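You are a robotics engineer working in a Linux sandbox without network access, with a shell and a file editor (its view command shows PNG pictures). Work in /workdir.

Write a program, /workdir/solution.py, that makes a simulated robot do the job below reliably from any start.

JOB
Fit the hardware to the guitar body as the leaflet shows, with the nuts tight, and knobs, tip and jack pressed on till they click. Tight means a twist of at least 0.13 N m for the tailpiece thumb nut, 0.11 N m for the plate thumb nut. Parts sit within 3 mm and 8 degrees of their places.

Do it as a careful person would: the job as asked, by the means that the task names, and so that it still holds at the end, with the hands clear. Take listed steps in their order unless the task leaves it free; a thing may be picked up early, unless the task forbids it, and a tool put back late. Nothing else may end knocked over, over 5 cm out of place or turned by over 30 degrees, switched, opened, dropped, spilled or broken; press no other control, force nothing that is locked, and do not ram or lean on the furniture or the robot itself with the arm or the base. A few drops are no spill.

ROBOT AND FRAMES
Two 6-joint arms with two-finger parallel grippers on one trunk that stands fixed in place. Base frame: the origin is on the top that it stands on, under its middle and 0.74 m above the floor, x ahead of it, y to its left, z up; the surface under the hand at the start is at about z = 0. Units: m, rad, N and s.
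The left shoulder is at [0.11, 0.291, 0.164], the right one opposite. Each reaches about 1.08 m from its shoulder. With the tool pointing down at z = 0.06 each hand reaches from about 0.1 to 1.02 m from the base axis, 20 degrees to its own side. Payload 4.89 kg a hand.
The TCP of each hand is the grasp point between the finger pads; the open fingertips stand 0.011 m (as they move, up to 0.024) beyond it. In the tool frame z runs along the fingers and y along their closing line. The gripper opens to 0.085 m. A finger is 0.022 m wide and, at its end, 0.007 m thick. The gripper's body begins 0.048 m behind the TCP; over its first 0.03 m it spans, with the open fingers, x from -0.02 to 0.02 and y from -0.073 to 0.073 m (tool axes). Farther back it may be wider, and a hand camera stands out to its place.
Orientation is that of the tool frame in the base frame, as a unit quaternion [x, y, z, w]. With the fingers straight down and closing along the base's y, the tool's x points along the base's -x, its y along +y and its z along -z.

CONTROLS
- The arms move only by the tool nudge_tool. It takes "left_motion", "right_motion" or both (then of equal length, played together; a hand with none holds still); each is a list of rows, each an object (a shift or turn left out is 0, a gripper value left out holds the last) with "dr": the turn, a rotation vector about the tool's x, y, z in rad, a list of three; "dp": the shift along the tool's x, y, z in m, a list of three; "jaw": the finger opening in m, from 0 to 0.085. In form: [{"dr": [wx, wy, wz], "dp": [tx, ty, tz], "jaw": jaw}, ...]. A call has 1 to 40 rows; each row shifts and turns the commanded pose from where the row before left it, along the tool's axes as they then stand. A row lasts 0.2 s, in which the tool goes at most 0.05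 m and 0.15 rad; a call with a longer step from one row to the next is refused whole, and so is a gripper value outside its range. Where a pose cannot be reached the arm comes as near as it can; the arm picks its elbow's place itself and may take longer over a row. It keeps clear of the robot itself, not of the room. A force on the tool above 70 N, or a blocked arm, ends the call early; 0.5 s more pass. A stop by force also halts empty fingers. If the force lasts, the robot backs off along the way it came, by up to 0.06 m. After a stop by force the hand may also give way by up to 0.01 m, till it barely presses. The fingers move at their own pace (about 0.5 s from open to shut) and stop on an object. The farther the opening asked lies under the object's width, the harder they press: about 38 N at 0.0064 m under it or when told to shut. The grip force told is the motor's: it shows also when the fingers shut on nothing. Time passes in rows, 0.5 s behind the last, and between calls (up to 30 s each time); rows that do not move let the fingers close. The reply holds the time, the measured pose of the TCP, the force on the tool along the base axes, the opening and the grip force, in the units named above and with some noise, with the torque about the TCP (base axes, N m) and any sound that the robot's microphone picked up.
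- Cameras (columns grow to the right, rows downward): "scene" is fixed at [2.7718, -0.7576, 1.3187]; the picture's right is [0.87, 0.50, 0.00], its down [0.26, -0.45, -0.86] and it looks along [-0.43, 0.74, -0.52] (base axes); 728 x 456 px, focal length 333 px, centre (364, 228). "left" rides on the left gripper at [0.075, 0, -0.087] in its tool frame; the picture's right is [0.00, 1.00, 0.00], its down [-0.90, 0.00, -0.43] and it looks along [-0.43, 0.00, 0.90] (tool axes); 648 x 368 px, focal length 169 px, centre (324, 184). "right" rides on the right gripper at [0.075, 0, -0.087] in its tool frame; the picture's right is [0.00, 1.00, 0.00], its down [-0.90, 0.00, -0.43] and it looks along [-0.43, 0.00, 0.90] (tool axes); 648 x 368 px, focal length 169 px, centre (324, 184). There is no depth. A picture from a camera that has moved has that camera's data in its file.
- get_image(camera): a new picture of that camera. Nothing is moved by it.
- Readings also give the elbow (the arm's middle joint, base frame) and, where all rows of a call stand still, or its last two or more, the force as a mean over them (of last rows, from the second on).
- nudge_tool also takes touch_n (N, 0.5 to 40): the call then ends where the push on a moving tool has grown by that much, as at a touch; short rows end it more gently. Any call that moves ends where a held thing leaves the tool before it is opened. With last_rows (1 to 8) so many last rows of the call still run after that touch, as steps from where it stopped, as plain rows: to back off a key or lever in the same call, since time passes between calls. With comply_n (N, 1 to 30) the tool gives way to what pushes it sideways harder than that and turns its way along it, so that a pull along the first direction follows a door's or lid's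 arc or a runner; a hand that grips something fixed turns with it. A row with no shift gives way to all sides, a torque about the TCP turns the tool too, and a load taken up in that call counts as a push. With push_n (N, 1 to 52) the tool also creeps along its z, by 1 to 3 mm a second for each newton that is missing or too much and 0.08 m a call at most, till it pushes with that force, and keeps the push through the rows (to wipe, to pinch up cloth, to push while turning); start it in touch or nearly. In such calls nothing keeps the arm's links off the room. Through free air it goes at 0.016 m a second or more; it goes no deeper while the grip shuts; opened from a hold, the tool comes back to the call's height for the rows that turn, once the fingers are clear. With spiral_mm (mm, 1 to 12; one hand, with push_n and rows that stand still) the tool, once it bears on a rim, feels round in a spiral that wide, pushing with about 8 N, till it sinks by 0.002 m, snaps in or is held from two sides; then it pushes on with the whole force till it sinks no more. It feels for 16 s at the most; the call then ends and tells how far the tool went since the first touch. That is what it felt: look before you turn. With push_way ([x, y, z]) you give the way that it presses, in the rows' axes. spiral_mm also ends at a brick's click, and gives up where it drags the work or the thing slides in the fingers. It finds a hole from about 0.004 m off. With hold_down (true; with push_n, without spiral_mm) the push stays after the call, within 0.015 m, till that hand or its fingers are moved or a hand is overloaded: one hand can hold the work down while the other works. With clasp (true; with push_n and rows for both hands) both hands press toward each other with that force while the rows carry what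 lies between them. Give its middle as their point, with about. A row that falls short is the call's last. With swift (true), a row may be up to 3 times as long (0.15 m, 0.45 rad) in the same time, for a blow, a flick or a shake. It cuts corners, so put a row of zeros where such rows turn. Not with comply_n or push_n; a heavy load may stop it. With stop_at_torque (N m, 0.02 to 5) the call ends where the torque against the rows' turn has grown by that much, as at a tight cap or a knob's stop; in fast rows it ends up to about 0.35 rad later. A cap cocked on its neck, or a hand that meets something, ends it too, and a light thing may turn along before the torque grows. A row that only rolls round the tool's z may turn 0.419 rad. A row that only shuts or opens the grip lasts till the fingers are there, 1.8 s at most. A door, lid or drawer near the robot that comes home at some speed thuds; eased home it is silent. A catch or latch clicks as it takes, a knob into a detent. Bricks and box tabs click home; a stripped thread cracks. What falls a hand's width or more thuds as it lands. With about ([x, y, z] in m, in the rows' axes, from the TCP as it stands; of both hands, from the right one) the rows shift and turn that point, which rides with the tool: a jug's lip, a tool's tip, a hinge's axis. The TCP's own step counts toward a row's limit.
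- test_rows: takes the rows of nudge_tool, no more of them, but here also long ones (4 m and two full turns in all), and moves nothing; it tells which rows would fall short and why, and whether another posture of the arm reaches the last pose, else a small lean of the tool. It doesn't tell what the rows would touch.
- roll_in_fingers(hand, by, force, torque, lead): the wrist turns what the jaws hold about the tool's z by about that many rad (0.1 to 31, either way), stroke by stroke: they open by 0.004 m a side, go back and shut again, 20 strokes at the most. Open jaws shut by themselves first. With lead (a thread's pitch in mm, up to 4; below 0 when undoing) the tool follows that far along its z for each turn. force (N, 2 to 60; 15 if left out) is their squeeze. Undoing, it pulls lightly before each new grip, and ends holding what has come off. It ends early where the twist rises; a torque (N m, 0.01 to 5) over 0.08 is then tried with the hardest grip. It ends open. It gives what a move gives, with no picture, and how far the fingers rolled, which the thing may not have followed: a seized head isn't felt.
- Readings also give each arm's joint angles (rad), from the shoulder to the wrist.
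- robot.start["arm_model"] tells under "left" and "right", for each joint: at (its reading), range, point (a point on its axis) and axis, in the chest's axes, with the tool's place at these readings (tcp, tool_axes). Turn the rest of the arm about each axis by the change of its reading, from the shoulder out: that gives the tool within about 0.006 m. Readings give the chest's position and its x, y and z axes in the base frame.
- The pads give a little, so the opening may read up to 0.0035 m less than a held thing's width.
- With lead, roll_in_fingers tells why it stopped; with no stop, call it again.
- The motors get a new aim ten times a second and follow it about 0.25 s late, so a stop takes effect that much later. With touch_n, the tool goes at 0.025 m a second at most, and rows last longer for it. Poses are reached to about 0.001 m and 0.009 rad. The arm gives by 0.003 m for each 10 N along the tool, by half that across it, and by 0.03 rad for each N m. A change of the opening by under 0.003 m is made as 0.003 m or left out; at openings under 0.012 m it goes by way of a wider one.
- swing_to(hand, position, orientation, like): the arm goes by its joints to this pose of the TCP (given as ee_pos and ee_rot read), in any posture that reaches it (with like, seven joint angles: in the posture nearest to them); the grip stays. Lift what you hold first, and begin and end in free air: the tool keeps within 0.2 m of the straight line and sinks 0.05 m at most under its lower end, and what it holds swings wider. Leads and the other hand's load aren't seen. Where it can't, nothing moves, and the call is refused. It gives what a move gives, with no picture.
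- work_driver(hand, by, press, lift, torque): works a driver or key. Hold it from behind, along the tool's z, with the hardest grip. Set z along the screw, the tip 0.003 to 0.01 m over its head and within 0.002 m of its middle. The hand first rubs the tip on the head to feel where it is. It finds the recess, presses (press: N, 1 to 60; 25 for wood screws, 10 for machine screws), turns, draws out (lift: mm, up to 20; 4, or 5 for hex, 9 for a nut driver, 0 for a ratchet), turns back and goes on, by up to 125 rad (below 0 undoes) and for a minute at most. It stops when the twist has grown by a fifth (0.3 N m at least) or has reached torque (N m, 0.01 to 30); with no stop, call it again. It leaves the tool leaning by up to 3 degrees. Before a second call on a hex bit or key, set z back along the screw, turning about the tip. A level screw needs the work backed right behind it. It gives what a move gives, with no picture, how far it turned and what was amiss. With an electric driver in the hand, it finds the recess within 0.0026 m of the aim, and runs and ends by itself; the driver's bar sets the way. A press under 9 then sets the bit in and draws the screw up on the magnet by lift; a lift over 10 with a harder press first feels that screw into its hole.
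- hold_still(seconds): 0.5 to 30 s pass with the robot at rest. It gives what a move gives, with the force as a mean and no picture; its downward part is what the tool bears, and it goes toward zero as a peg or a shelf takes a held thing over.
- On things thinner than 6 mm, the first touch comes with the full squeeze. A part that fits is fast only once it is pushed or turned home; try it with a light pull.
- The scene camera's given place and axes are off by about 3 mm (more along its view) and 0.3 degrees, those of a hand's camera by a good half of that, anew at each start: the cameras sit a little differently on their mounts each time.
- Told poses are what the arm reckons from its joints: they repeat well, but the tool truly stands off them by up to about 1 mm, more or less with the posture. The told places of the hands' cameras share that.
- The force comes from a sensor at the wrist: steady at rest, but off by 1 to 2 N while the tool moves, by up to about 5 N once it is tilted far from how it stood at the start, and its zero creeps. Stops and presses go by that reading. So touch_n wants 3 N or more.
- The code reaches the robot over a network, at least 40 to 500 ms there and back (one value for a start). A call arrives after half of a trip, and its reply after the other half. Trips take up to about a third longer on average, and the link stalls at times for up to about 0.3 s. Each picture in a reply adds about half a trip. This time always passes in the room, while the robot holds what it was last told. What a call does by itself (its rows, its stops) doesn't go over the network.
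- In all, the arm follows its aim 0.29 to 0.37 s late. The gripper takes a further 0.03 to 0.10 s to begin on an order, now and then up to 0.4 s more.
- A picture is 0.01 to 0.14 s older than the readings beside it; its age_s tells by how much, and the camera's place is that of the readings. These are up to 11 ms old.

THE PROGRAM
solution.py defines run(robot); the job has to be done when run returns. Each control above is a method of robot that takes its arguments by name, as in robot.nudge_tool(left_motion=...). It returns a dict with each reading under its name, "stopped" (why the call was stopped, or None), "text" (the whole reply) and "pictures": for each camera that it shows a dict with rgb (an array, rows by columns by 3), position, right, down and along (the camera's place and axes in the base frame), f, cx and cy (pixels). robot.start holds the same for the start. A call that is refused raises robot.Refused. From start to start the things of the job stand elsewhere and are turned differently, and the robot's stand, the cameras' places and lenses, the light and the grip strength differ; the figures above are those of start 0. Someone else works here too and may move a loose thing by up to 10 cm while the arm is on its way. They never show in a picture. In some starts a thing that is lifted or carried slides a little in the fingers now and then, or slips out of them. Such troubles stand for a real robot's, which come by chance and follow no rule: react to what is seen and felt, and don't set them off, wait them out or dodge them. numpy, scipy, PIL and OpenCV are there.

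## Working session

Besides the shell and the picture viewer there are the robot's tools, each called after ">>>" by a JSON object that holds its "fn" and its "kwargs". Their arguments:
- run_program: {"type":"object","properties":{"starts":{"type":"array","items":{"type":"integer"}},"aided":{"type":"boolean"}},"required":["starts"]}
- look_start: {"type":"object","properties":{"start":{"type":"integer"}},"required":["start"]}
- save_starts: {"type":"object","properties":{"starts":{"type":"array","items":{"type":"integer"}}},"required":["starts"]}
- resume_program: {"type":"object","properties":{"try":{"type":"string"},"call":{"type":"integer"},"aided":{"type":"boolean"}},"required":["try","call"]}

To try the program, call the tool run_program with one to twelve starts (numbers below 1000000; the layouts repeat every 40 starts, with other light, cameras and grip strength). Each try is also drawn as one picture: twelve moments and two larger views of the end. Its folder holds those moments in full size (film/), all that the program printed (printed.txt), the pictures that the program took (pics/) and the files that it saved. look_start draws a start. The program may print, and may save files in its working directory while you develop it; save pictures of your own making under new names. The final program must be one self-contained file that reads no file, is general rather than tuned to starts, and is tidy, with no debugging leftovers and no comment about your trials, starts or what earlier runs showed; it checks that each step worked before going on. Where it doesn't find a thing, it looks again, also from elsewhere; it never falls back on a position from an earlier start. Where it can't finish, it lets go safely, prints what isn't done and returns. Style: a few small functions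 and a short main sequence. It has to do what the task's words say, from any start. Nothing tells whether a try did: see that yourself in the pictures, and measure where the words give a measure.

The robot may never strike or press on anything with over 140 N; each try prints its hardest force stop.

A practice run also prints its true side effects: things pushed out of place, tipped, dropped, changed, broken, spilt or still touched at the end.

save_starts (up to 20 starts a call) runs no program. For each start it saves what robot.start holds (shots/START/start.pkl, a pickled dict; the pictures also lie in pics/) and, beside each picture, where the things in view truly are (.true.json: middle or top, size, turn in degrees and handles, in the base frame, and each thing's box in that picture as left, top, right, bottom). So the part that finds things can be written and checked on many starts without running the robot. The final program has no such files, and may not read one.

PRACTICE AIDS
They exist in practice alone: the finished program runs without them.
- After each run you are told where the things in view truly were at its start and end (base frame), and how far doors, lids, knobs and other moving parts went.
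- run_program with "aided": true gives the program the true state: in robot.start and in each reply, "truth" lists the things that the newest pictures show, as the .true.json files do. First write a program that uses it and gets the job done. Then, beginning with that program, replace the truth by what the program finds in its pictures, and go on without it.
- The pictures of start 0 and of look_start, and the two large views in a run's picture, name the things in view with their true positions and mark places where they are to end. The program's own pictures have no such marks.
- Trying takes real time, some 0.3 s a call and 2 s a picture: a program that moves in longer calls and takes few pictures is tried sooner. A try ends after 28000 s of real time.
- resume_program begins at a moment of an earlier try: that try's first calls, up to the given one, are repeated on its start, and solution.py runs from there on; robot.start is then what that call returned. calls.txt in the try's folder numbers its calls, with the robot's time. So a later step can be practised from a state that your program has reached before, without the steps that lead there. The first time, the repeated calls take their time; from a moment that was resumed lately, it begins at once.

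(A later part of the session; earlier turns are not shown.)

```bash
cd /workdir; cat src/a_core.py src/b_arm.py
```

```text
"""Fits the hardware to the guitar body, in the order of the leaflet."""
from itertools import product

import cv2
import numpy as np
from numpy.lib.stride_tricks import sliding_window_view
from scipy.interpolate import CubicSpline
from scipy.spatial.transform import Rotation

MM = 0.001
X, Y, Z = np.eye(3)
DOWN = np.diag([-1.0, 1.0, -1.0])


class Trouble(Exception):
    """A step did not work."""


# ---------------------------------------------------------------- geometry

def rot(vector):
    return Rotation.from_rotvec(vector).as_matrix()


def rotvec(matrix):
    return Rotation.from_matrix(matrix).as_rotvec()


def wrap(angle):
    return (angle + np.pi) % (2 * np.pi) - np.pi


def unit(vectors):
    return vectors / np.linalg.norm(vectors, axis=-1, keepdims=True)


def twist_and_lean(matrix):
    """Splits a rotation into a turn about the vertical and the lean that follows it."""
    quat = Rotation.from_matrix(matrix).as_quat()
    twist = wrap(2 * np.arctan2(quat[2], quat[3]))
    return twist, rotvec(matrix @ rot(-twist * Z))


class Pose:
    def __init__(self, p=(0, 0, 0), R=np.eye(3)):
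        self.p, self.R = np.array(p, float), np.array(R, float)

    def __matmul__(self, other):
        if isinstance(other, Pose):
            return Pose(self @ other.p, self.R @ other.R)
        return np.asarray(other) @ self.R.T + self.p

    def __add__(self, shift):
        return Pose(self.p + shift, self.R)

    def inv(self):
        return Pose(-self.p @ self.R, self.R.T)

    def at_height(self, z):
        return Pose([*self.p[:2], z], self.R)

    @property
    def yaw(self):
        return np.arctan2(self.R[1, 0], self.R[0, 0])


def level(p, yaw=0.0):
    return Pose(p, rot(yaw * Z))


def pointing_down(p, yaw=0.0):
    """A tool pose; the fingers close across the direction yaw, and the camera is behind."""
    return Pose(p, rot(yaw * Z) @ DOWN)


class Outline:
    """Edge points and the ways along the edge; the outside is on the right hand, seen from above."""

    def __init__(self, points, ways):
        self.points, self.ways = np.reshape(points, (-1, 3)), np.reshape(ways, (-1, 3))

    def __add__(self, other):
        return Outline(np.vstack([self.points, other.points]), np.vstack([self.ways, other.ways]))

    def __neg__(self):
        return Outline(self.points, -self.ways)

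    def moved(self, pose):
        return Outline(pose @ self.points, self.ways @ pose.R.T)

    def cast(self, eye):
        """The outline as an eye sees it on the plane z = 0."""
        here, ahead = (eye + (p - eye) * eye[2] / (eye[2] - p[:, 2:]) for p in (self.points, self.points + MM * self.ways))
        return Outline(here, unit(ahead - here + 1e-12))

    def inside(self):
        return self.points - 2.5 * MM * np.cross(self.ways, Z)


def mm(*values):
    return np.array(values) * MM


def along(corners, spacing):
    """Evenly spaced points on the lines from corner to corner."""
    steps = np.diff(corners, axis=0)
    ends = np.cumsum([0, *np.linalg.norm(steps, axis=1)])
    count = max(2, round(ends[-1] / spacing))
    lengths = (np.arange(count) + 0.5) * ends[-1] / count
    line = np.searchsorted(ends, lengths) - 1
    return Outline(corners[line] + (lengths - ends[line])[:, None] * unit(steps[line]), unit(steps[line]))


def rounded(length, width, radius, z=0, x=0, y=0):
    """The corners of a rounded rectangle, or of a circle, from measures in mm."""
    angles = (np.arange(32) + 0.5) * np.pi / 16
    arc = np.column_stack([np.cos(angles), np.sin(angles), np.zeros(32)])
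    return (radius * arc + np.sign(arc) * [length / 2 - radius, width / 2 - radius, 0] + [x, y, z]) * MM


def around(corners, spacing):
    return along(np.vstack([corners, corners[:1]]), spacing)


def silhouette(pieces, eye, spacing):
    """The outline that convex pieces show to an eye."""
    ahead = unit(np.vstack(pieces).mean(axis=0) - eye)
    across = unit(np.cross(ahead, np.eye(3)[abs(ahead).argmin()]))

    def flat(points):
        local = (points - eye) @ np.column_stack([across, np.cross(across, ahead), ahead])
        return (local[:, :2] / local[:, 2:]).astype(np.float32)

    hulls = [piece[cv2.convexHull(flat(piece), returnPoints=False).ravel()] for piece in pieces]
    outlines = []
    for hull in hulls:
        edge = around(hull, spacing)
        shown = np.ones(len(edge.points), bool)
        for other in (flat(other) for other in hulls if other is not hull):
            way, to = unit(np.roll(other, -1, axis=0) - other), flat(edge.points)[:, None] - other
            shown &= (way[:, 0] * to[..., 1] - way[:, 1] * to[..., 0]).min(axis=1) < 0.3 * MM / np.linalg.norm(eye)
        outlines.append(Outline(edge.points[shown], edge.ways[shown]))
    return sum(outlines[1:], outlines[0])


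# ---------------------------------------------------------------- pictures

CLEAR_ROWS = 196    # the fingers show below this row of a hand camera
HUES = np.float32([100, 170, 170])      # what brightness, redness and yellowness count for in an edge


class View:
    """A picture of a hand camera, corrected for the camera's mount and colour cast.

    colours holds, as logarithms, the brightness against the bench top, the redness and the yellowness.
    """

    def __init__(self, picture, mount, balance):
        self.rgb = picture['rgb'][:CLEAR_ROWS] * np.float32(balance)
        logs = cv2.GaussianBlur(np.log((self.rgb + 10) / 138), (0, 0), 0.5)
        self.colours = logs @ np.float32([[1 / 3, 1, 0], [1 / 3, -1, 1], [1 / 3, 0, -1]])
        axes = np.column_stack([picture['right'], picture['down'], picture['along']])
        self.camera = Pose(picture['position'], rot(rotvec(axes))) @ mount
        self.f, self.centre = picture['f'], np.array([picture['cx'], picture['cy']]) - 0.5

    def pixels(self, points, camera=None):
        local = (camera or self.camera).inv() @ points
        return self.centre + self.f * local[..., :2] / np.maximum(local[..., 2:], MM)

    def shows(self, point, margin=0):
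        return np.all(abs(self.pixels(point) - [self.centre[0], CLEAR_ROWS / 2]) < [self.centre[0] - margin, CLEAR_ROWS / 2 - margin])

    def plan(self, image, points):
        """The image's values at an array of points."""
        pixels = self.pixels(points)
        return read(image, pixels if pixels.ndim == 3 else pixels[None]).reshape(*pixels.shape[:-1], -1)


def read(image, pixels):
    """The image's values at a 2-D array of pixels; NaN outside of it."""
    values = cv2.remap(image, pixels.astype(np.float32), None, cv2.INTER_LINEAR, borderValue=[np.nan] * 4)
    return values.reshape(*pixels.shape[:2], -1)


def hues(view):
    return view.colours * HUES


def blueness(view):
    return view.rgb[..., 2] - view.rgb[..., 0]


def brightness(view):
    return 60 * np.log(view.rgb.mean(axis=2) + 10)


def grid(centre, half_x, half_y, cell):
    xs, ys = (np.arange(-round(h / cell), round(h / cell) + 1) * cell for h in (half_x, half_y))
    return np.stack(np.meshgrid(xs, ys, [0.0], indexing='ij'), -1)[:, :, 0] + centre


def edge_field(image, contrast):
    """Edges as complex numbers of size up to 1. The angle is the way in which a grey image falls, or twice the
    direction across an edge in a colour image."""
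    down, right = np.gradient(image, axis=(0, 1))
    slope = np.nan_to_num(down + 1j * right).astype(np.complex64)
    power = (abs(slope) ** 2).sum(axis=2) + contrast ** 2
    return -slope[..., 0] / np.sqrt(power) if image.shape[2] == 1 else (slope ** 2).sum(axis=2) / power


def stamp(field, points, cell, margin):
    """For each point, the field's values at that offset from each cell that lies within the field's margin."""
    offsets = np.clip(np.round(points[:, :2] / cell).astype(int), -margin, margin) + margin
    return sliding_window_view(field, np.subtract(field.shape, 2 * margin))[offsets[:, 0], offsets[:, 1]]


def outward(outline):
    return (outline.ways[:, 1] - 1j * outline.ways[:, 0]).astype(np.complex64)


def find_edges(view, image, outline, camera, reach, contrast):
    """Where, within reach pixels of each point, the image falls most steeply outwards (changes most, if in colour)."""
    at = view.pixels(outline.points, camera)
    way = unit(view.pixels(outline.points + MM * outline.ways, camera) - at + 1e-9) @ [[0, 1], [-1, 0]]
    steps = np.arange(-reach - 1, reach + 1.01, 0.25)
    profile = read(image, at[:, None] + steps[:, None] * way[:, None])
    fall = profile[:, :-8] - profile[:, 8:]
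    fall = np.nan_to_num(fall[..., 0] if fall.shape[2] == 1 else np.linalg.norm(fall, axis=2))
    peak = fall.argmax(axis=1)
    top = fall.max(axis=1)
    weight = np.maximum(fall - 0.6 * top[:, None], 0) * (abs(np.arange(fall.shape[1]) - peak[:, None]) <= 5)
    offset = weight @ steps[4:-4] / (weight.sum(axis=1) + 1e-9)
    seen = np.isfinite(profile).all(axis=(1, 2))
    found = seen & (top > contrast) & (peak > 0) & (peak < fall.shape[1] - 1)
    return seen.sum(), outline.points[found], (at + offset[:, None] * way)[found], way[found]


def match(views, channel, shape, pose, play, reaches, contrast, mount_play=(0,) * 6):
    """Moves a pose (and the camera's mount) till a shape lies on the edges in the views.

    shape gives the outline for an eye's place in its frame; play tells how far each of x, y, z and the turns
    about them may be off. Returns the pose, the share of the outline that was met, and the change to the mount.
    """
    play = np.concatenate([play, mount_play])
    free = play > 0
    images = [cv2.GaussianBlur(channel(view), (0, 0), 0.6) for view in views]

    def unpack(values):
        change = np.zeros(12)
        change[free] = values * play[free]
        return Pose(pose.p + change[:3], rot(change[3:6]) @ pose.R), Pose(change[6:9], rot(change[9:]))

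    def misses(values):
        placed, mount = unpack(values)
        return np.concatenate([((view.pixels(placed @ point, view.camera @ mount) - pixel) * way).sum(axis=1)
                               for view, (point, pixel, way) in zip(views, edges)])

    values = np.zeros(free.sum())
    for reach in reaches:
        (placed, mount), edges, seen = unpack(values), [], 0
        for view, image in zip(views, images):
            outline = shape(placed.inv() @ view.camera.p).moved(placed)
            count, points, pixels, ways = find_edges(view, image, outline, view.camera @ mount, reach, contrast)
            edges.append((placed.inv() @ points, pixels, ways))
            seen += count
        miss = misses(values)
        slopes = np.column_stack([misses(values + 0.01 * e) - miss for e in np.eye(len(values))]) / 0.01
        for _ in range(5):
            weighted = slopes.T / (1 + (miss / (0.2 * reach)) ** 2) / 0.4 ** 2
            values = values - np.linalg.solve(weighted @ slopes + np.eye(len(values)), weighted @ miss + values)
            miss = misses(values)
    placed, mount = unpack(values)
    return placed, (abs(miss) < 0.7).sum() / max(seen, 8), mount


# ---------------------------------------------------------------- arms

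UPPER_ARM, FOREARM, SHOULDER_Z, SIDE_STEP, WRIST, HAND = 0.425, 0.392, 0.164, 0.134, 0.1, 0.242
CAMERA = np.array([0.075, 0, -0.087])
OPEN = 0.085


def finger_tips(opening):
    """How far the fingertips stand beyond the TCP."""
    return np.interp(opening, [0, 0.02, 0.035, 0.05, 0.06, 0.085], [0.024, 0.0242, 0.0233, 0.021, 0.0189, 0.011])


class Arm:
    def __init__(self, robot, side):
        self.robot, self.side = robot, side
        self.inward = -1 if side == 'left' else 1
        self.base = np.array([*robot.start['arm_model'][side]['point'][0][:2], SHOULDER_Z])
        self.mount, self.balance = Pose(), np.ones(3)
        self.take(robot.start)

    def take(self, reply, aim=None):
        """Notes the readings. The arm lands a little off its aim, so the aim is reckoned as a running mean."""
        def value(name):
            return np.array(reply[f'{self.side}_{name}'])
        self.pose = Pose(value('ee_pos'), Rotation.from_quat(value('ee_rot')).as_matrix())
        self.force, self.torque, self.opening = value('contact_force'), value('torque'), value('width')
        self.joints = value('joint angles')
        self.stopped, self.text = reply['stopped'], reply['text']
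        way = np.linalg.norm(aim.p - self.aim.p) if aim else 0
        self.arrived = aim and not self.stopped and np.linalg.norm(self.pose.p - aim.p) < 2.5 * MM + 0.015 * way
        self.trust = 1 - 1 / (1.05 + self.trust + (way / 0.06) ** 2) if self.arrived else 1
        aim = aim or self.pose
        self.aim = Pose(aim.p + self.trust * (self.pose.p - aim.p), rot(self.trust * rotvec(self.pose.R @ aim.R.T)) @ aim.R)

    def nudge(self, rows, aim=None, **options):
        self.take(self.robot.nudge_tool(**{f'{self.side}_motion': rows}, **options), aim)

    def look(self):
        return View(self.robot.get_image(camera=self.side)['pictures'][self.side], self.mount, self.balance)

    def bearing(self, pose):
        """The direction in which the arm stretches out to a pose."""
        x, y = (pose @ (-HAND * Z) - self.base)[:2]
        return np.arctan2(y, x) - self.inward * np.arcsin(min(SIDE_STEP / np.hypot(x, y), 1))

    def wrist_turn(self, pose):
        return wrap(twist_and_lean(pose.R @ DOWN)[0] - self.bearing(pose))

    def balls(self, pose):
        """Centres and radii of balls that cover arm and hand at a pose; None if it is out of reach."""
        bearing = self.bearing(pose)
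        ahead = rot(bearing * Z) @ X
        aside = self.inward * np.cross(Z, ahead)
        head = pose @ (-HAND * Z)
        wrist = head - WRIST * unit(np.cross(pose.R[:, 2], np.cross(Z, ahead))) - SIDE_STEP * aside
        span = np.linalg.norm(wrist - self.base)
        if not 0.15 < span < UPPER_ARM + FOREARM - 0.015 or abs(self.wrist_turn(pose)) > 2.9:
            return None
        rise = (np.arctan2((wrist - self.base)[2], (wrist - self.base) @ ahead)
                + np.arccos((span ** 2 + UPPER_ARM ** 2 - FOREARM ** 2) / (2 * span * UPPER_ARM)))
        elbow = self.base + UPPER_ARM * (np.cos(rise) * ahead + np.sin(rise) * Z)
        links = [(self.base, self.base + 0.158 * aside, 0.06), (self.base + SIDE_STEP * aside, elbow + SIDE_STEP * aside, 0.054), (elbow, wrist, 0.045),
                 (wrist, wrist + SIDE_STEP * aside, 0.045), (head, pose @ (-0.11 * Z), 0.045),
                 (pose @ [0, -0.055, -0.065], pose @ [0, 0.055, -0.065], 0.022),
                 (pose @ (CAMERA - 0.02 * Y - 0.01 * Z), pose @ (CAMERA + 0.02 * Y - 0.01 * Z), 0.025)]
        return (np.vstack([np.linspace(a, b, 20) for a, b, _ in links]), np.repeat([r for _, _, r in links], 20))

    def path(self, start, goal, step):
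        """Poses on the straight way to a goal; the wrist turns the way round that its stops allow."""
        (twist, lean), (_, end_lean) = twist_and_lean(start.R @ DOWN), twist_and_lean(goal.R @ DOWN)
        spin = self.wrist_turn(goal) - self.wrist_turn(start) + wrap(self.bearing(goal) - self.bearing(start))
        count = int(max(np.linalg.norm(goal.p - start.p) / step, (abs(spin) + np.linalg.norm(end_lean - lean)) / 0.14))
        return [Pose(start.p + t * (goal.p - start.p), rot(lean + t * (end_lean - lean)) @ rot((twist + t * spin) * Z) @ DOWN)
                for t in np.linspace(0, 1, count + 2)[1:]]

    def follow(self, goals, jaw=None, step=0.045, **options):
        poses = [self.aim]
        for goal in goals:
            poses += self.path(poses[-1], goal, step)
        rows = [{'dp': (a.inv() @ b.p).tolist(), 'dr': rotvec(a.R.T @ b.R).tolist()} for a, b in zip(poses, poses[1:])]
        if jaw is not None:
            rows[0]['jaw'] = float(min(jaw, OPEN))
        for first in range(0, len(rows), 40):
            self.nudge(rows[first:first + 40], poses[:first + 41][-1], **options)
            if self.stopped:
                break

    def go(self, *goals, **options):
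        self.follow(goals, **options)
        if not self.arrived and not self.stopped:
            self.follow(goals[-1:], **options)
        if not self.arrived:
            raise Trouble(f'the {self.side} arm did not get there ({self.stopped or "out of reach"})')

    def settle(self, goal):
        """Bobs up and down till the tool stands squarely over a goal."""
        self.go(goal, step=0.015)
        for slack in (0.25, 0.25, 0.25, 0.3, 0.3, 0.35, 0.35, 0.4):
            if np.linalg.norm((self.pose.p - goal.p)[:2]) < slack * MM:
                break
            self.go(goal + 4 * MM * Z, goal)

    def touch(self, z, force=5):
        """Straight down to a height, unless something is felt before. Returns the way that was left."""
        self.follow([self.aim.at_height(z)], step=1.5 * MM, touch_n=force)
        return self.pose.p[2] - z

    def jaw(self, opening):
        self.nudge([{'jaw': float(np.clip(opening, 0, OPEN))}], self.aim)

    def elbow_up(self):
        """Swings an arm that stands bent over backwards into the usual posture."""
        if abs(wrap(self.inward * self.joints[0] - self.bearing(self.pose))) < 0.3:
            return
        self.go(pointing_down(self.base + [0.026, -0.22 * self.inward, 0.26]))
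        for ahead, out, up in ((0.36, 0, 0.26), (0.3, 0, 0.3), (0.25, -0.05, 0.3), (0.36, 0.05, 0.3), (0.36, 0.2, 0.24)):
            goal = pointing_down(self.base + [ahead, -out * self.inward, up])
            like = [self.inward * self.bearing(goal), -0.3, 0, 1.7, 1.4, np.pi / 2, -self.inward * self.wrist_turn(goal)]
            try:
                return self.take(self.robot.swing_to(hand=self.side, position=goal.p.tolist(), like=like,
                                                     orientation=Rotation.from_matrix(goal.R).as_quat().tolist()))
            except self.robot.Refused:
                continue
        raise Trouble(f'the {self.side} arm could not be unfolded')
```

```bash
cd /workdir; cat src/c_body.py src/d_parts.py
```

```text
# ---------------------------------------------------------------- the guitar body and the leaflet

# Body frame: on the top face in the middle of the bridge pickup's cavity, x towards the tail.
BODY_TOP = 0.0435
BODY_RIM = np.array([
    (-191.8, -32.7), (-201.6, -48.0), (-230.0, -82.7), (-251.4, -107.9), (-250.9, -120.6), (-238.7, -130.7),
    (-217.5, -134.1), (-169.5, -129.4), (-128.3, -122.0), (-104.7, -121.9), (-75.0, -124.9), (-17.5, -141.1),
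    (16.5, -152.7), (50.8, -164.1), (77.9, -166.0), (110.8, -162.3), (144.5, -149.5), (167.3, -129.9),
    (176.8, -118.2), (185.6, -105.8), (194.4, -86.7), (200.4, -63.2), (202.3, -42.2), (202.5, -12.2),
    (202.8, 20.8), (196.5, 83.3), (171.9, 127.8), (137.4, 156.2), (111.5, 163.6), (69.6, 164.5), (43.3, 158.5),
    (1.6, 141.8), (-20.7, 126.6), (-43.3, 119.3), (-64.3, 119.2), (-82.0, 122.1), (-107.6, 130.8),
    (-137.0, 126.8), (-149.8, 114.3), (-153.2, 90.6), (-154.7, 72.6), (-155.5, 57.7), (-158.5, 36.7)]) * MM


def body_outline():
    """The edges of the blue top face that no part ever covers."""
    lengths = np.cumsum([0, *np.linalg.norm(np.diff(BODY_RIM, axis=0), axis=1)])
    curve = CubicSpline(lengths, np.column_stack([BODY_RIM, np.zeros(len(BODY_RIM))]))
    stations = np.arange(0, lengths[-1], 10 * MM)
    neck_pocket = mm((-153, 27.9, 0), (-124.3, 27.9, 0), (-124.3, -27.9, 0), (-178, -27.9, 0))
    return Outline(curve(stations), unit(curve(stations, 1))) + along(neck_pocket, 7 * MM)


BODY_OUTLINE = body_outline()
CAVITIES = {'cream pickup': -around(rounded(36.1, 87, 0.1, x=-86), 6 * MM),
            'black pickup': -around(rounded(36.1, 87, 0.1), 6 * MM),
            'control plate': -around(rounded(115.5, 24.5, 0.1, x=76.1, y=96.9), 6 * MM),
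            'jack': -around(rounded(13.6, 13.6, 6.8, x=151.1, y=-75.2), 3.5 * MM)}
SLIDE = (0.02, 0.02, 0, 0, 0, 0.1)      # the play of a thing that lies flat at a known height


def spot_body(view, outline):
    """The body's pose from a picture that shows most of it, or None."""
    cell, margin = 4 * MM, 70
    places = grid([0.58, 0.25, BODY_TOP], 0.2 + margin * cell, 0.3 + margin * cell, cell)
    field = edge_field(view.plan(cv2.GaussianBlur(blueness(view), (0, 0), 1.5), places), 4)
    best, pose = -np.inf, None
    for yaw in np.radians(np.arange(0, 360, 3)):
        turned = outline.moved(level(np.zeros(3), yaw))
        scores = np.tensordot(outward(turned).conj(), stamp(field, turned.points, cell, margin), 1).real
        if scores.max() > best:
            best, pose = scores.max(), level(places[margin:-margin, margin:-margin].reshape(-1, 3)[scores.argmax()], yaw)
    pose, share, _ = match([view], blueness, lambda eye: outline, pose, SLIDE, (5, 3, 2), 10)
    return pose if share > 0.5 else None


def white_balance(view):
    """The gains that make the bench top, the greyest thing in a view from high up, mid grey."""
    samples = view.plan(view.rgb, grid([0.55, view.camera.p[1], 0], 0.22, 0.5, 0.01)).reshape(-1, 3) + 1
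    samples = samples[np.isfinite(samples[:, 0])]
    grey = np.ones(3)
    for _ in range(3):
        tint = np.log(samples / grey).std(axis=1)
        grey = np.median(samples[tint <= np.percentile(tint, 35)], axis=0)
    return 128 / grey


# Leaflet frame: on the bench under the middle of the top edge, x towards the reader.
LEAFLET_LEAN, LEAFLET_HALF, LEAFLET_LENGTH = np.radians(29.5), 0.213, 0.303
LEAFLET_FACE = Pose([0, 0, 0.264], rot((np.pi / 2 - LEAFLET_LEAN) * Y))     # x down the sheet, z out of it
LEAFLET_PROP = Pose([0.036, 0, 0.2], rot(np.radians(112) * Y))


def spot_leaflet(view):
    """The leaflet's pose, or None: a bright top edge over a dark title, on a sheet full of print."""
    light = brightness(view)
    ink = np.minimum(cv2.morphologyEx(light, cv2.MORPH_BLACKHAT, np.ones((9, 9))) / 30, 1)
    glint = np.minimum(cv2.morphologyEx(light, cv2.MORPH_TOPHAT, np.ones((5, 5))) / 15, 1)
    ink, glint = cv2.GaussianBlur(ink, (0, 0), 1.5), cv2.GaussianBlur(glint, (0, 0), 0.8)
    across, title = np.linspace(-0.2, 0.2, 21), np.linspace(-0.195, 0.158, 21)
    cues = [(glint, 0, across, 1), (ink, 0, across, -1), (ink, -0.01, across, -1), (ink, 0.016, title, 1),
            (ink, 0.026, title, 1), (ink, 0.02, [-0.195, -0.185, 0.148, 0.158], 0.5),
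            (ink, 0.02, [-0.212, -0.209, 0.172, 0.18, 0.19, 0.2], -0.7),
            (glint, 0, [-0.208, -0.2, 0.2, 0.208], 0.3), (glint, 0, [-0.23, -0.222, 0.222, 0.23], -0.3)]

    def score(places, yaw):
        total = 0
        for image, down, sideways, weight in cues:
            points = level(np.zeros(3), yaw) @ LEAFLET_FACE @ np.array([[down, y, 0] for y in sideways])
            total += weight * np.nan_to_num(view.plan(image, places.reshape(-1, 1, 3) + points)).mean(axis=(1, 2))
        return total

    pose = level([0.22, 0.17, 0])
    for places, yaws in ((grid(0, 0.15, 0.33, 4 * MM)[:, ::2], np.arange(-24, 25, 1.5)),
                         (grid(0, 0.012, 0.08, 1.5 * MM)[:, ::2], np.arange(-2.5, 2.6, 0.5))):
        places, yaws = places + pose.p, pose.yaw + np.radians(yaws)
        scores = np.array([score(places, yaw) for yaw in yaws])
        turn, place = np.unravel_index(scores.argmax(), scores.shape)
        pose = level(places.reshape(-1, 3)[place], yaws[turn])
    return pose if scores.max() > 0.9 else None


def gap_to_leaflet(balls, leaflet):
    """The least gap between some balls and the sheet or the prop behind it."""
    centres, radii = balls
    gaps = []
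    for face, length, half in ((LEAFLET_FACE, LEAFLET_LENGTH, LEAFLET_HALF), (LEAFLET_PROP, 0.215, 0.115)):
        local = (leaflet @ face).inv() @ centres
        gaps.append(np.linalg.norm(local - np.clip(local, [0, -half, -4 * MM], [length, half, 0]), axis=1) - radii)
    return np.min(gaps)


# ---------------------------------------------------------------- the parts

BOARD_TOP = 0.009


def slab(length, width, radius, low, high, x=0, y=0):
    return np.vstack([rounded(length, width, radius, z, x, y) for z in (low, high)])


def drum(diameter, low, high, bevel=0):
    return np.vstack([slab(diameter, diameter, diameter / 2, low, high - bevel),
                      rounded(diameter - 2 * bevel, diameter - 2 * bevel, diameter / 2 - bevel, high)])


class Part:
    """A kind of part. Its frame lies in its middle, with x along it and z up as it is fitted.

    pieces are convex; colour and spread are in the units of colours(); marks are places (x, z) on its top or bottom
    that differ from the rest of it by about tint, and so tell which way round it lies.
    """

    def __init__(self, name, pieces, colour, spread, marks, tint=(-0.5, 0, 0)):
        self.name, self.pieces, self.colour, self.spread = name, pieces, np.array(colour), np.array(spread)
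        self.marks, self.tint = np.insert(mm(*marks), 1, 0, axis=1), np.array(tint)
        self.size = np.ptp(np.vstack(pieces), axis=0)
        self.round = self.size[0] < 0.03
        self.cell = max(self.size[0] / 40, 1.25 * MM)

    def under(self, turn):
        """How far its lowest point lies under its middle."""
        return -(np.vstack(self.pieces) @ turn[2]).min()

    def rests(self):
        """The ways in which it can lie, each with the turns about the vertical that look different."""
        yaws = np.arange(0, np.pi, 3.6 * self.cell / self.size.max())
        if self.round:
            return [(np.eye(3), [0]), (rot(np.pi * X), [0]), (rot((1.35 if self is JACK else np.pi / 2) * Y), [*yaws, *yaws + np.pi])]
        return [(rot(lean * X), yaws) for lean in (0, np.pi / 2, np.pi)]

    def edges(self, turn, eye):
        """The edges that show best: the rim of the face that is up, but the silhouette of what is black or curved."""
        if self.colour[0] > -0.9 and (abs(turn[2, 2]) > 0.7 or not self.round):
            eye = 0.25 * np.round(turn[2])
        return silhouette(self.pieces, eye, 1.3 * self.cell)

    def likeness(self, seen):
        return np.float32(np.nan_to_num(1 / (1 + (((seen - self.colour) / self.spread) ** 4).sum(axis=-1))))


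PICKUP, POLES = [slab(86, 35, 5, -14, 14)], [(x, 14) for x in np.linspace(-23, 23, 6)]
FRAME = ([slab(101, 7, 1, 3.9, 4, y=y) for y in (-21.5, 21.5)] + [slab(7, 50, 1, 3.9, 4, x=x) for x in (-47, 47)]
         + [slab(3, 3, 1, -4, 4, x=47)])
STEEL = (-0.25, 0.05, 0.06), (0.9, 0.16, 0.22)
CREAM_PICKUP = Part('cream pickup', PICKUP, (0.3, 0.06, 0.11), (0.5, 0.12, 0.13), POLES)
BLACK_PICKUP = Part('black pickup', PICKUP, (-1.1, 0, 0), (0.8, 0.15, 0.15), POLES, (0.4, 0, 0))
RING = Part('pickup ring', FRAME, (0.45, 0.02, -0.01), (0.5, 0.1, 0.1), [(0, 4)])
COLLAR = Part('bridge collar', [drum(15, -4, 4, 0.7)], (-0.2, 0.23, 0.7), (0.9, 0.14, 0.35), [(0, 4)])
TAILPIECE = Part('tailpiece', [slab(106, 18, 5, -6.5, 6.5)], (-1.25, -0.02, -0.02), (0.75, 0.15, 0.15), [(-41, 6.5), (41, 6.5)])
BRIDGE = Part('guitar bridge', [slab(92, 14, 3, -7, 4), slab(60, 7, 0.5, 4, 7)], (-0.35, 0.08, 0.3), (0.9, 0.17, 0.45),
              [(x, 5.5) for x in np.linspace(-25, 25, 6)], (0, 0, 0.3))
TAIL_NUT = Part('tailpiece thumb nut', [drum(18.6, -5.5, 5.5, 1.3)], *STEEL, [(0, 5.5)])
JACK = Part('barrel jack', [drum(20.7, 2, 10.5, 0.6), drum(13, -10, 2)], *STEEL, [(0, 10.5)])
PLATE = Part('control plate', [slab(174, 34, 11, -4, -1.3), slab(112, 22, 8, -15, -4)], (0.3, 0.03, 0), (0.5, 0.1, 0.12),
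             [(23, 0.1), (-9, 0.1)])
PLATE_NUT = Part('plate thumb nut', [drum(16, -5, 5, 1.3)], (-1.4, 0.02, -0.02), (0.85, 0.2, 0.2), [(0, 5)])
TIP = Part('switch tip', [drum(11.5, -8.2, 8.2, 2.5)], (-0.7, 1.05, -0.02), (0.8, 0.5, 0.22), [(0, -8.2)])
KNOB = Part('guitar knob', [drum(20, -8.5, 8.5, 2.4)], (-0.3, 0.46, 0.9), (0.7, 0.2, 0.45), [(0, -8.5)])
PARTS = [CREAM_PICKUP, BLACK_PICKUP, RING, COLLAR, TAILPIECE, BRIDGE, TAIL_NUT, JACK, PLATE, PLATE_NUT, TIP, KNOB]


def mosaic(part, views, places):
    """The edges and the part's colour at some places, summed over the views, and their weight: steep views count most."""
    edges, like, total = 0, 0, 0
    for view in views:
        plan = view.plan(view.colours, places)
        weight = np.float32(unit(view.camera.p - places)[..., 2] ** 6 * np.isfinite(plan[..., 0]))
        edges, like, total = edges + weight * edge_field(plan * HUES, 3), like + weight * part.likeness(plan), total + weight
    return edges, like, total


def rate(outline, yaw, edges, like, cell, margin):
    """For each cell, how well edges run along each of the four sides of an outline, and how right the colour inside is."""
    sides = np.round((np.angle(outward(outline)) - yaw) / (np.pi / 2)) % 4 == np.arange(4)[:, None]
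    weights = np.complex64(sides / np.maximum(sides.sum(axis=1, keepdims=True), 1) * outward(outline).conj() ** 2)
    return np.vstack([np.tensordot(weights, stamp(edges, outline.points, cell, margin), 1).real,
                      stamp(like, outline.inside()[::2], cell, margin).mean(axis=0, keepdims=True)])


def spot(part, views, centre, half, floors):
    """Scores and rough poses of what looks like the part round a centre, the best first.

    In a small field each view is held against the outline that it would show, in a wide one all against that from above.
    """
    groups = [([view], view.camera.p) for view in views] if max(half) < 0.04 else [(views, None)]
    cell, margin = part.cell, int(0.65 * np.linalg.norm(part.size) / part.cell)
    found = []
    for (rest, yaws), floor in product(part.rests(), floors):
        middle = np.array([*centre[:2], floor + part.under(rest)])
        rim = (part.edges(rest, 0.25 * rest[2]).points @ rest[2]).mean() * Z
        places = grid(middle + rim, *np.add(half, margin * cell), cell)
        layers = [mosaic(part, group, places) for group, _ in groups]
        total, scores = 0.05 + sum(layer[2] for layer in layers), []
        for yaw in yaws:
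            turn, rates = rot(yaw * Z) @ rest, 0
            for (edges, like, _), (_, eye) in zip(layers, groups):
                eye = 0.25 * Z if eye is None else eye - middle
                outline = part.edges(turn, eye @ turn).moved(Pose(-rim, turn)).cast(eye - rim)
                rates = rates + rate(outline, yaw, edges / total, like / total, cell, margin)
            scores.append(np.prod(np.maximum(rates[:4], 0.03), axis=0) ** 0.25 * rates[4])
        best, turn = np.max(scores, axis=0), np.argmax(scores, axis=0)
        found += [(best[i, j], Pose(places[i + margin, j + margin] - rim, rot(yaws[turn[i, j]] * Z) @ rest))
                  for i, j in np.argwhere((best > 0.1) & (best == cv2.dilate(best, np.ones((11, 11)))))]
    return sorted(found, key=lambda entry: -entry[0])


def fit(part, views, pose):
    """Refines a rough pose. Returns a score, made of edges, colour and marks, and the pose."""
    def shape(eye):
        return part.edges(pose.R, eye)

    lean = 0.15 if not part.round else 0.1 if abs(pose.R[2, 2]) < 0.7 else 0
    play = (0.003, 0.003, 0.001 if part.round else 0.004, lean, lean, 0.15)
    fitted, share, _ = match(views, hues, shape, pose, play, (3, 2, 2, 1.5) if part.round else (4, 3, 3, 2, 2, 1.5), 6)
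    like, marked = [], []
    for view in views:
        eye = fitted.inv() @ view.camera.p
        inside = view.plan(view.colours, shape(eye).moved(fitted).inside())
        like += [*part.likeness(inside[np.isfinite(inside[:, 0])])]
        if unit(eye)[2] * np.sign(part.marks[0, 2]) > (-0.3 if part is BRIDGE else 0.3):
            marked += [*(view.plan(view.colours, fitted @ part.marks) - np.nanmedian(inside, axis=0)) @ part.tint]
    marked = np.maximum(np.nanmean(marked) / (part.tint @ part.tint), 0) if np.isfinite(marked).any() else 0.5
    return share, np.mean(like), marked / (1 + marked), fitted
```

```bash
cd /workdir; cat src/e_bench.py; cat solution.py; cat devlib.py; cat build.py
```

```text
# ---------------------------------------------------------------- the bench

TRAVEL_Z = {'left': 0.12, 'right': 0.2}
REST = {'left': pointing_down([0.47, 0.44, 0.62]), 'right': pointing_down([0.45, -0.7, 0.4], -0.5)}
LEAFLET_GRIP = LEAFLET_FACE @ Pose([0.015, -0.11, -0.002], np.column_stack([-Y, -Z, X]))


class Bench:
    """The two arms, and what is known about the things on the bench."""

    def __init__(self, robot):
        self.left, self.right = Arm(robot, 'left'), Arm(robot, 'right')
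        self.body = self.leaflet = self.leaflet_home = None
        self.fitted = []

    def can_reach(self, arm, pose, leaflet=None, gap=0.008):
        balls = arm.balls(pose)
        return balls is not None and gap_to_leaflet(balls, leaflet or self.leaflet) > gap

    def travel(self, arm, goal, jaw=None):
        """Up, across and down to a pose."""
        height = TRAVEL_Z[arm.side]
        way = [goal]
        if np.linalg.norm((goal.p - arm.pose.p)[:2]) > 0.01 or abs(wrap(goal.yaw - arm.pose.yaw)) > 0.1:
            way = [pose.at_height(height) for pose in (arm.pose, goal) if pose.p[2] < height - 0.01] + way
        arm.go(*way, jaw=jaw)

    def rest(self, arm):
        self.travel(arm, REST[arm.side])

    def clear_start(self):
        for arm in (self.right, self.left):
            arm.go(arm.pose.at_height(0.42), jaw=OPEN)
            arm.elbow_up()
            arm.go(REST[arm.side])

    # The leaflet stands in the way of the left upper arm, so it is slid aside for a while.

    def find_leaflet(self):
        """Looks till the leaflet is seen from straight ahead."""
        y = self.leaflet.p[1] if self.leaflet else 0.22
        for other_y in (0.35, 0.1, 0.28, 0.16, 0.05):
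            y = max(y, 0.06)
            self.travel(self.left, Pose([0.42, y, 0.4], rot(0.45 * Y) @ DOWN), jaw=OPEN)
            seen = spot_leaflet(self.left.look())
            if seen and abs(seen.p[1] - y) < 0.08:
                self.leaflet, self.leaflet_home = seen, self.leaflet_home or seen
                return
            y = seen.p[1] if seen else other_y
        raise Trouble('the leaflet was not found')

    def slide_leaflet(self, goal):
        arm = self.left
        self.rest(self.right)
        for _ in range(3):
            self.find_leaflet()
            if np.linalg.norm(self.leaflet.p - goal.p) < 0.02 and abs(self.leaflet.yaw - goal.yaw) < 0.1:
                return
            grip, put = self.leaflet @ LEAFLET_GRIP, goal @ LEAFLET_GRIP
            back = Pose(-0.07 * Z)
            arm.go(pointing_down(grip.p + [0.08, 0, 0.13], np.pi / 2), grip @ back, jaw=0.06)
            arm.go(grip, step=0.02)
            arm.jaw(0)
            if arm.opening > 1.5 * MM:
                put = put + (arm.pose.p - grip.p)
                arm.go(arm.pose + 5 * MM * Z, put + 5 * MM * Z, put + 2 * MM * Z, step=0.016)
                self.leaflet = goal
            arm.jaw(0.06)
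            arm.go(arm.pose @ back, pointing_down(arm.pose.p + [0.08, 0, 0.13], np.pi / 2))
        raise Trouble('the leaflet could not be slid')

    def choose(self, arm, options):
        """The first list of poses that the arm can take; the leaflet is slid aside if it is in the way of all."""
        for place in [self.leaflet] + [level([0.19, y, 0]) for y in (0.02, 0.08, 0.15, 0.22, 0.3)]:
            for poses in options:
                if all(self.can_reach(arm, pose, place, 0.008 if place is self.leaflet else 0.014) for pose in poses):
                    if place is not self.leaflet:
                        self.slide_leaflet(place)
                    return poses
        raise Trouble(f'a place is out of reach of the {arm.side} arm')

    def body_edges(self):
        return sum((edges for name, edges in CAVITIES.items() if name not in self.fitted), BODY_OUTLINE)

    def find_body(self):
        for x, y in ((0.6, 0.24), (0.55, 0.36), (0.55, 0.12)):
            self.travel(self.left, pointing_down([x, y, 0.36]))
            self.body = spot_body(self.left.look(), self.body_edges())
            if self.body:
                return
        raise Trouble('the guitar body was not found')

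    def calibrate(self):
        """Works out how the left camera sits on its mount from views of the body's cavities."""
        views = []
        for x, y, z, turn in ((0.03, 0.01, 0.1, -90), (0.03, 0.03, 0.06, -180), (0.03, 0.04, 0.1, -45),
                              (0.0, 0.03, 0.06, 0), (0.03, 0.06, 0.06, 50), (0.03, 0.02, 0.05, -90)):
            self.travel(self.left, pointing_down(self.body @ [x, y, z], self.body.yaw + np.radians(turn)))
            views.append(self.left.look())
        self.body, share, mount = match(views, blueness, lambda eye: self.body_edges(), self.body, SLIDE, (7, 4, 2, 2), 12,
                                        (0.002, 0.002, 0.003, 0.004, 0.004, 0.004))
        if share > 0.8:
            self.left.mount = self.left.mount @ mount
        return share > 0.8
import sys; sys.path.insert(0,'/workdir')
from devlib import *
import traceback
GREEN=['cream pickup','black pickup','pickup ring','tailpiece','guitar bridge']
BROWN=['control plate','bridge collar','tailpiece thumb nut','barrel jack','plate thumb nut','guitar knob','switch tip']
rng=np.random.default_rng(0)
def over(p,z,yaw): return pointing_down([p[0],p[1],z],yaw)@Pose([-0.075,0,0])
def run(robot):
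    S=Spy(robot); B=Bench(S); L,R=B.left,B.right
    def shot(arm,pose,tag):
        B.travel(arm,pose); S.tag=tag; arm.look()
    def close(arm,name,z):
        for t in list(S.truth.get(name,[])):
            c=np.array(t['centre'])+rng.normal(0,0.003,3)
            long=name in GREEN or name=='control plate'
            if long: yaw=np.radians(t['yaw']+(90 if name=='control plate' else 0))
            elif 30<t['tilt']<150:
                yaw=0; print(name,t)
            else: yaw=0
            yaws=sorted([wrap(yaw),wrap(yaw+np.pi)],key=abs)
            try:
                poses=B.choose(arm,[[over(c,z,a)@Pose(s*np.array([0.025,0.05,0])+[0.01,0,0]) for s in (1,-1)] for a in yaws])
            except Trouble as e: print(name,e); continue
            for p in poses: shot(arm,p,'close '+name)
            if not long and 30<t['tilt']<150:
                for a in (-1.05,1.05):
                    for s in (1,-1):
                        p=over(c,z,a)@Pose(s*np.array([0.025,0.05,0])+[0.01,0,0])
                        if B.can_reach(arm,p): shot(arm,p,'more '+name)
    try:
        B.clear_start(); S.tag='leaflet'; B.find_leaflet(); S.tag='body'; B.find_body(); S.tag='calib'; print('calib',B.calibrate(),B.leaflet.p,B.body.p)
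        B.rest(L); y=B.body.p[1]
        shot(R,pointing_down([0.6,y-0.2,0.36]),'white')
        for x,dy in ((0.38,-0.3),(0.54,-0.3),(0.7,-0.3),(0.7,-0.46),(0.54,-0.46),(0.38,-0.46)):
            p=over([x,y+dy],0.2,0)
            if B.can_reach(R,p): shot(R,p,'gsurvey')
            else: print('skip',x,dy)
        for n in GREEN: close(R,n,0.13)
        B.rest(R); S.tag='leaflet'
        ps=[over([x,y+dy],0.16,0) for x,dy in ((0.38,0.28),(0.54,0.28),(0.7,0.28),(0.7,0.42),(0.54,0.42),(0.38,0.42))]
        for p in B.choose(L,[ps]): shot(L,p,'bsurvey')
        for n in BROWN: close(L,n,0.08)
        S.tag='leaflet'; B.slide_leaflet(B.leaflet_home); B.rest(L)
    except Trouble as e: print('TROUBLE',e)
    except Exception as e: print(traceback.format_exc()[-600:])
    finally:
        for s in S.shots: s['rgb']=s['rgb'][:CLEAR_ROWS].copy()
        S.save(); print({k:len(v) for k,v in S.truth.items() if k in GREEN+BROWN and len(v)!={'pickup ring':2,'bridge collar':2,'tailpiece thumb nut':2,'plate thumb nut':2,'guitar knob':3}.get(k,1)},[k for k in GREEN+BROWN if k not in S.truth])
import sys,pickle; sys.path.insert(0,'/workdir')
import numpy as np, sol
from sol import *
np.set_printoptions(suppress=True,precision=4,linewidth=220)
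import re
def short(t):
    t=t.replace("\n"," ")
    t=re.sub(r'stopped in row (\d+) \(\w+ hand\): the force on the tool changed by as much as was asked.*',r'TOUCH r\1',t)
    t=re.sub(r'stopped in row (\d+) \(\w+ hand\): the force on the tool passed its limit at (\d+) N.*',r'FORCE \2 r\1',t)
    return t
class Spy:
    """wraps robot: logs calls, keeps pictures and truth"""
    def __init__(s,robot,verbose=True):
        s.robot=robot; s.start=robot.start; s.Refused=robot.Refused; s.shots=[]; s.truth={}; s.tag=''; s.last=robot.start; s.verbose=verbose; s.log=open('log.txt','w'); s.n=0
        s.note(robot.start)
    def note(s,r):
        for t in r.get('truth') or []:
            l=s.truth.setdefault(t['name'],[]); 
            l[:]=[x for x in l if np.linalg.norm(np.subtract(x['centre'],t['centre']))>0.008]+[t]
    def __getattr__(s,name):
        def f(**k):
            r=getattr(s.robot,name)(**k); s.n+=1
            if name=='get_image':
                h=k['camera']; d=dict(r['pictures'][h]); d.update(hand=h,name=s.tag,truth=r.get('truth'),n=s.n)
                if h!='scene': d.update(p=s.last[h+'_ee_pos'],quat=s.last[h+'_ee_rot'],w=s.last[h+'_width'])
                s.shots.append(d); s.note(r); print(s.n,'picture',len(s.shots)-1,h,s.tag,file=s.log)
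            elif name!='test_rows':
                s.last=r; h=k.get('hand') or ('right' if 'right_motion' in k else 'left')
                extra=[l for l in r['text'].split('\n') if l and not l.startswith(('time','left_','right_','chest','left joints','right joints'))]
                R=Rotation.from_quat(r[h+'_ee_rot']).as_matrix(); tw,le=twist_and_lean(R@DOWN)
                opts={a:(round(b,3) if isinstance(b,float) else b) for a,b in k.items() if not a.endswith('motion') and a not in('hand','like','position','orientation')}
                print(s.n,f"t{r['time']:.0f}",name[:5],h[0],(np.array(r[h+'_ee_pos'])*1e3).round(1),f'{np.degrees(tw):.1f}',*([np.degrees(le[:2]).round(1)] if np.abs(le).max()>0.008 else []),'f',np.array(r[h+'_contact_force']),*(['tq',np.array(r[h+'_torque'])] if np.abs(r[h+'_torque']).max()>0.25 or name!='nudge_tool' else []),f"w{r[h+'_width']*1e3:.1f} g{r[h+'_grip_force']:.0f}",opts or '',short(r['stopped'] or ''),[short(e) for e in extra if not e.startswith(('stops so far','stopped in row'))] or '',file=s.log,flush=True)
            return r
        return f
    def say(s,*a): print('#',*a,file=s.log,flush=True)
    def save(s,**k): pickle.dump(dict(shots=s.shots,truth=s.truth,**k),open('data.pkl','wb'))
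def dump(B,name):
    pickle.dump({k:v for k,v in B.__dict__.items() if k not in('left','right')}|{'mount':B.left.mount},open(f'/workdir/dev/state_{name}.pkl','wb'))
def load(B,name):
    d=pickle.load(open(f'/workdir/dev/state_{name}.pkl','rb')); B.left.mount=d.pop('mount'); B.__dict__.update(d)
import glob,sys
open('/workdir/sol.py','w').write(''.join(open(f).read() for f in sorted(glob.glob('/workdir/src/*.py'))))
```

```bash
cd /workdir; cat dev/data.py; echo ------; cat dev/e1.py; echo ------; cat dev/e3.py; echo -----; cat dev/notes.sh; ls runs | tail -20
```

```text
import sys; sys.path.insert(0,'/workdir')
from devlib import *
import glob,os
ALL=sum(CAVITIES.values(),BODY_OUTLINE)
def prep(f):
    """views (calibrated, balanced) with tags, truth"""
    d=pickle.load(open(f'/workdir/runs/{f}/data.pkl','rb')); sh=d['shots']; one=np.ones(3)
    c=f'/workdir/runs/{f}/cal.pkl'
    if not os.path.exists(c):
        i=[k for k,s in enumerate(sh) if s['hand']=='left' and abs(s['p'][2]-0.36)<0.01][0]
        v0=View(sh[i],Pose(),one); body=spot_body(v0,ALL)
        body,share,mount=match([View(s,Pose(),one) for s in sh[i+1:i+7]],blueness,lambda e:ALL,body,SLIDE,(7,4,2,2),12,(0.002,0.002,0.003,0.004,0.004,0.004))
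        bal={}
        w=[View(s,Pose(),one) for s in sh if s['name']=='white'] or [View(s,Pose(),one) for s in sh if s['hand']=='right' and s['p'][2]>0.18]
        for h,vs in (('left',[v0]),('right',w)):
            if vs: bal[h]=white_balance(vs[0])
        pickle.dump(((body.p,body.R),share,(mount.p,mount.R),bal),open(c,'wb'))
    body,share,mount,bal=pickle.load(open(c,'rb')); body,mount=Pose(*body),Pose(*mount)
    views=[]
    for s in sh:
        if s['hand'] in bal:
            v=View(s,mount if s['hand']=='left' else Pose(),bal[s['hand']]); v.tag=s['name']; v.truth=s['truth']; v.hand=s['hand']; v.tcp=s['p']; views.append(v)
    return dict(name=f,body=body,share=share,views=views,truth=d['truth'],bal=bal,mount=mount)
NEW=sorted(os.path.basename(p) for p in glob.glob('/workdir/runs/02[789]_*') if os.path.exists(p+'/data.pkl'))
------
import sys; sys.path.insert(0,'/workdir/dev')
from data import *
import time
def distinct(found,r):
    out=[]
    for s,p in found:
        if all(np.linalg.norm((p.p-q.p)[:2])>r for _,q in out): out.append((s,p))
    return out
def tiles(part,vs,y):
    h=0.04 if part.round else 0.06
    return sorted(sum((spot(part,vs,c,h,(0,0.009)) for c in grid([0.56,y,0],0.24,0.16 if part.round else 0.18,2*h).reshape(-1,3)),[]),key=lambda e:-e[0])
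GREEN=[CREAM_PICKUP,BLACK_PICKUP,RING,TAILPIECE,BRIDGE]
for f in (sys.argv[1:] or NEW):
    d=prep(f); y=d['body'].p[1]; line=f[4:]+': '
    for part in PARTS:
        g=part in GREEN
        vs=[v for v in d['views'] if v.tag==('gsurvey' if g else 'bsurvey')]
        if not vs: continue
        t0=time.time(); found=distinct(spot(part,vs,[0.56,y+(-0.38 if g else 0.35)],(0.29,0.21),(0,0.009)),0.018)
        tr={tuple(t['centre']) for v in vs for t in v.truth if t['name']==part.name}|{tuple(t['centre']) for t in d['truth'].get(part.name,[])}
        hit=[min(np.linalg.norm((p.p-t)[:2]) for t in np.array(list(tr)))<0.012 for s,p in found]
        n={RING:2,COLLAR:2,TAIL_NUT:2,PLATE_NUT:2,KNOB:3}.get(part,1)
        line+=part.name.replace('thumb ','').replace('guitar ','').replace(' ','_')[-9:]+' '+''.join(('+' if h else '-')+f'{s*100:.0f}' for (s,p),h in list(zip(found,hit))[:n+1])
        if sum(hit[:n+1])<n: line+=f'(!!{[(i,round(found[i][0]*100)) for i,h in enumerate(hit) if h]})'
        line+=f'[{time.time()-t0:.0f}] '
    print(line,f'{time.time()-t0:.1f}s',flush=True)
------
import sys; sys.path.insert(0,'/workdir/dev')
from data import *
import time,warnings; warnings.simplefilter('ignore')
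BY={p.name:p for p in PARTS}
def pairs(d,names):
    vs=[v for v in d['views'] if v.tag.startswith('close')]
    for a,b in zip(vs[::2],vs[1::2]):
        part=BY[a.tag[6:]]
        if names and part not in names: continue
        mid=(a.camera.p+b.camera.p)/2
        ts=[t for v in (a,b) for t in v.truth if t['name']==part.name] or d['truth'][part.name]
        t=min(ts,key=lambda t:np.linalg.norm((mid-t['centre'])[:2]))
        if np.linalg.norm((mid-t['centre'])[:2])<0.03: yield part,[a,b]+[v for v in d['views'] if v.tag=='more '+part.name][:2],t
def tile(part,v,p,txt,size=160):
    c=v.pixels(p.p); k=size/160*(4 if part.round else 1.6 if part is not PLATE else 0.8)
    im=cv2.warpAffine(np.clip(v.rgb,0,255).astype(np.uint8),np.float32([[k,0,-k*c[0]+size/2],[0,k,-k*c[1]+size/2]]),(size,size),flags=cv2.INTER_CUBIC)
    for q in (v.pixels(part.edges(p.R,p.inv()@v.camera.p).moved(p).points)-c)*k+size/2: cv2.circle(im,tuple(np.round(q).astype(int)),0,(0,255,255),1)
    for q in (v.pixels(p@part.marks)-c)*k+size/2: cv2.circle(im,tuple(np.round(q).astype(int)),1,(0,255,0),1)
    cv2.putText(im,txt,(2,12),0,0.4,(255,255,0),1); return im
def sheet(tiles,n=10):
    tiles=tiles+[np.zeros_like(tiles[0])]*(-len(tiles)%n)
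    cv2.imwrite('/workdir/pics/m.png',np.vstack([np.hstack(tiles[i:i+n]) for i in range(0,len(tiles),n)])[...,::-1])
def hyps(part,vs,c):
    found=spot(part,vs,c,(0.015,0.015),(0,0.009))[:6]
    return sorted([(s,*fit(part,vs,Pose(p.p,rot(a*Z)@p.R))) for s,p in found for a in ((0,np.pi) if not(part.round and abs(p.R[2,2])>0.7) else (0,))],key=lambda e:-score(e))
def score(e): return e[1]*e[2]*(0.5+e[3])
if __name__=='__main__':
  names=[globals()[a] for a in sys.argv[1:]]; res={}; off={}; tiles=[]
  for f in NEW:
    d=prep(f)
    for part,vs,t in pairs(d,names):
        c=np.array(t['centre']); H=hyps(part,vs,c+[0.003,-0.002,0])
        if not H: print('NONE',f,part.name); continue
        sp,sh,li,mk,p=H[0]; tilt=np.degrees(np.arccos(np.clip(p.R[2,2],-1,1))); tt=t['tilt']
        other=max([score(h) for h in H if h[-1].R[:,2]@p.R[:,2]<0.7 or (part is PLATE and h[-1].R[:,0]@p.R[:,0]<0)],default=0)
        e=(p.p-c)*1e3; off.setdefault((f,vs[0].hand),[]).append(e)
        res.setdefault(part.name,[]).append([*e,tilt-tt,sp,sh,li,mk,score(H[0]),score(H[0])/(other+1e-3),(f,vs[0].hand)])
        if np.abs(e).max()>(3 if vs[0].hand=='left' else 5) or abs(tilt-tt)>8 or len(names)==1:
            print(f[4:],part.name,e.round(1),'tilt',round(tilt),t['tilt'],'spot %.2f share %.2f like %.2f mark %.2f'%(sp,sh,li,mk),'score %.2f/%.2f'%(score(H[0]),other))
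            tiles+=[tile(part,v,p,f'{f[9:]} {sh:.2f} {li:.2f}') for v in vs[:2]]
  for k,r in res.items():
    r=np.array([[*(np.array(x[:3])-np.median(off[x[-1]],0)*[1,1,0]),*x[3:-1]] for x in r]); print(f'{k:20s}',len(r),'med',np.median(r,0).round(2),'sd',(1.48*np.median(abs(r-np.median(r,0)),0))[:4].round(2),'min',r[:,4:].min(0).round(2))
  if tiles: sheet(tiles[:70])
-----
#!/bin/bash
grep -E "^#|heard|leant|FORCE|left the tool|spiral|roll_|would" $1/log.txt | cut -c1-${2:-220} | tr '\n' '|' | sed 's/|# =====/\n=====/g; s/|# / | /g'; echo
020_start160
021_start0
021_start80
022_start0
023_start0
024_start0
025_start0
026_start0
027_start10
027_start12
027_start14
027_start17
027_start19
027_start22
027_start25
027_start30
027_start36
027_start38
027_start39
027_start5
```

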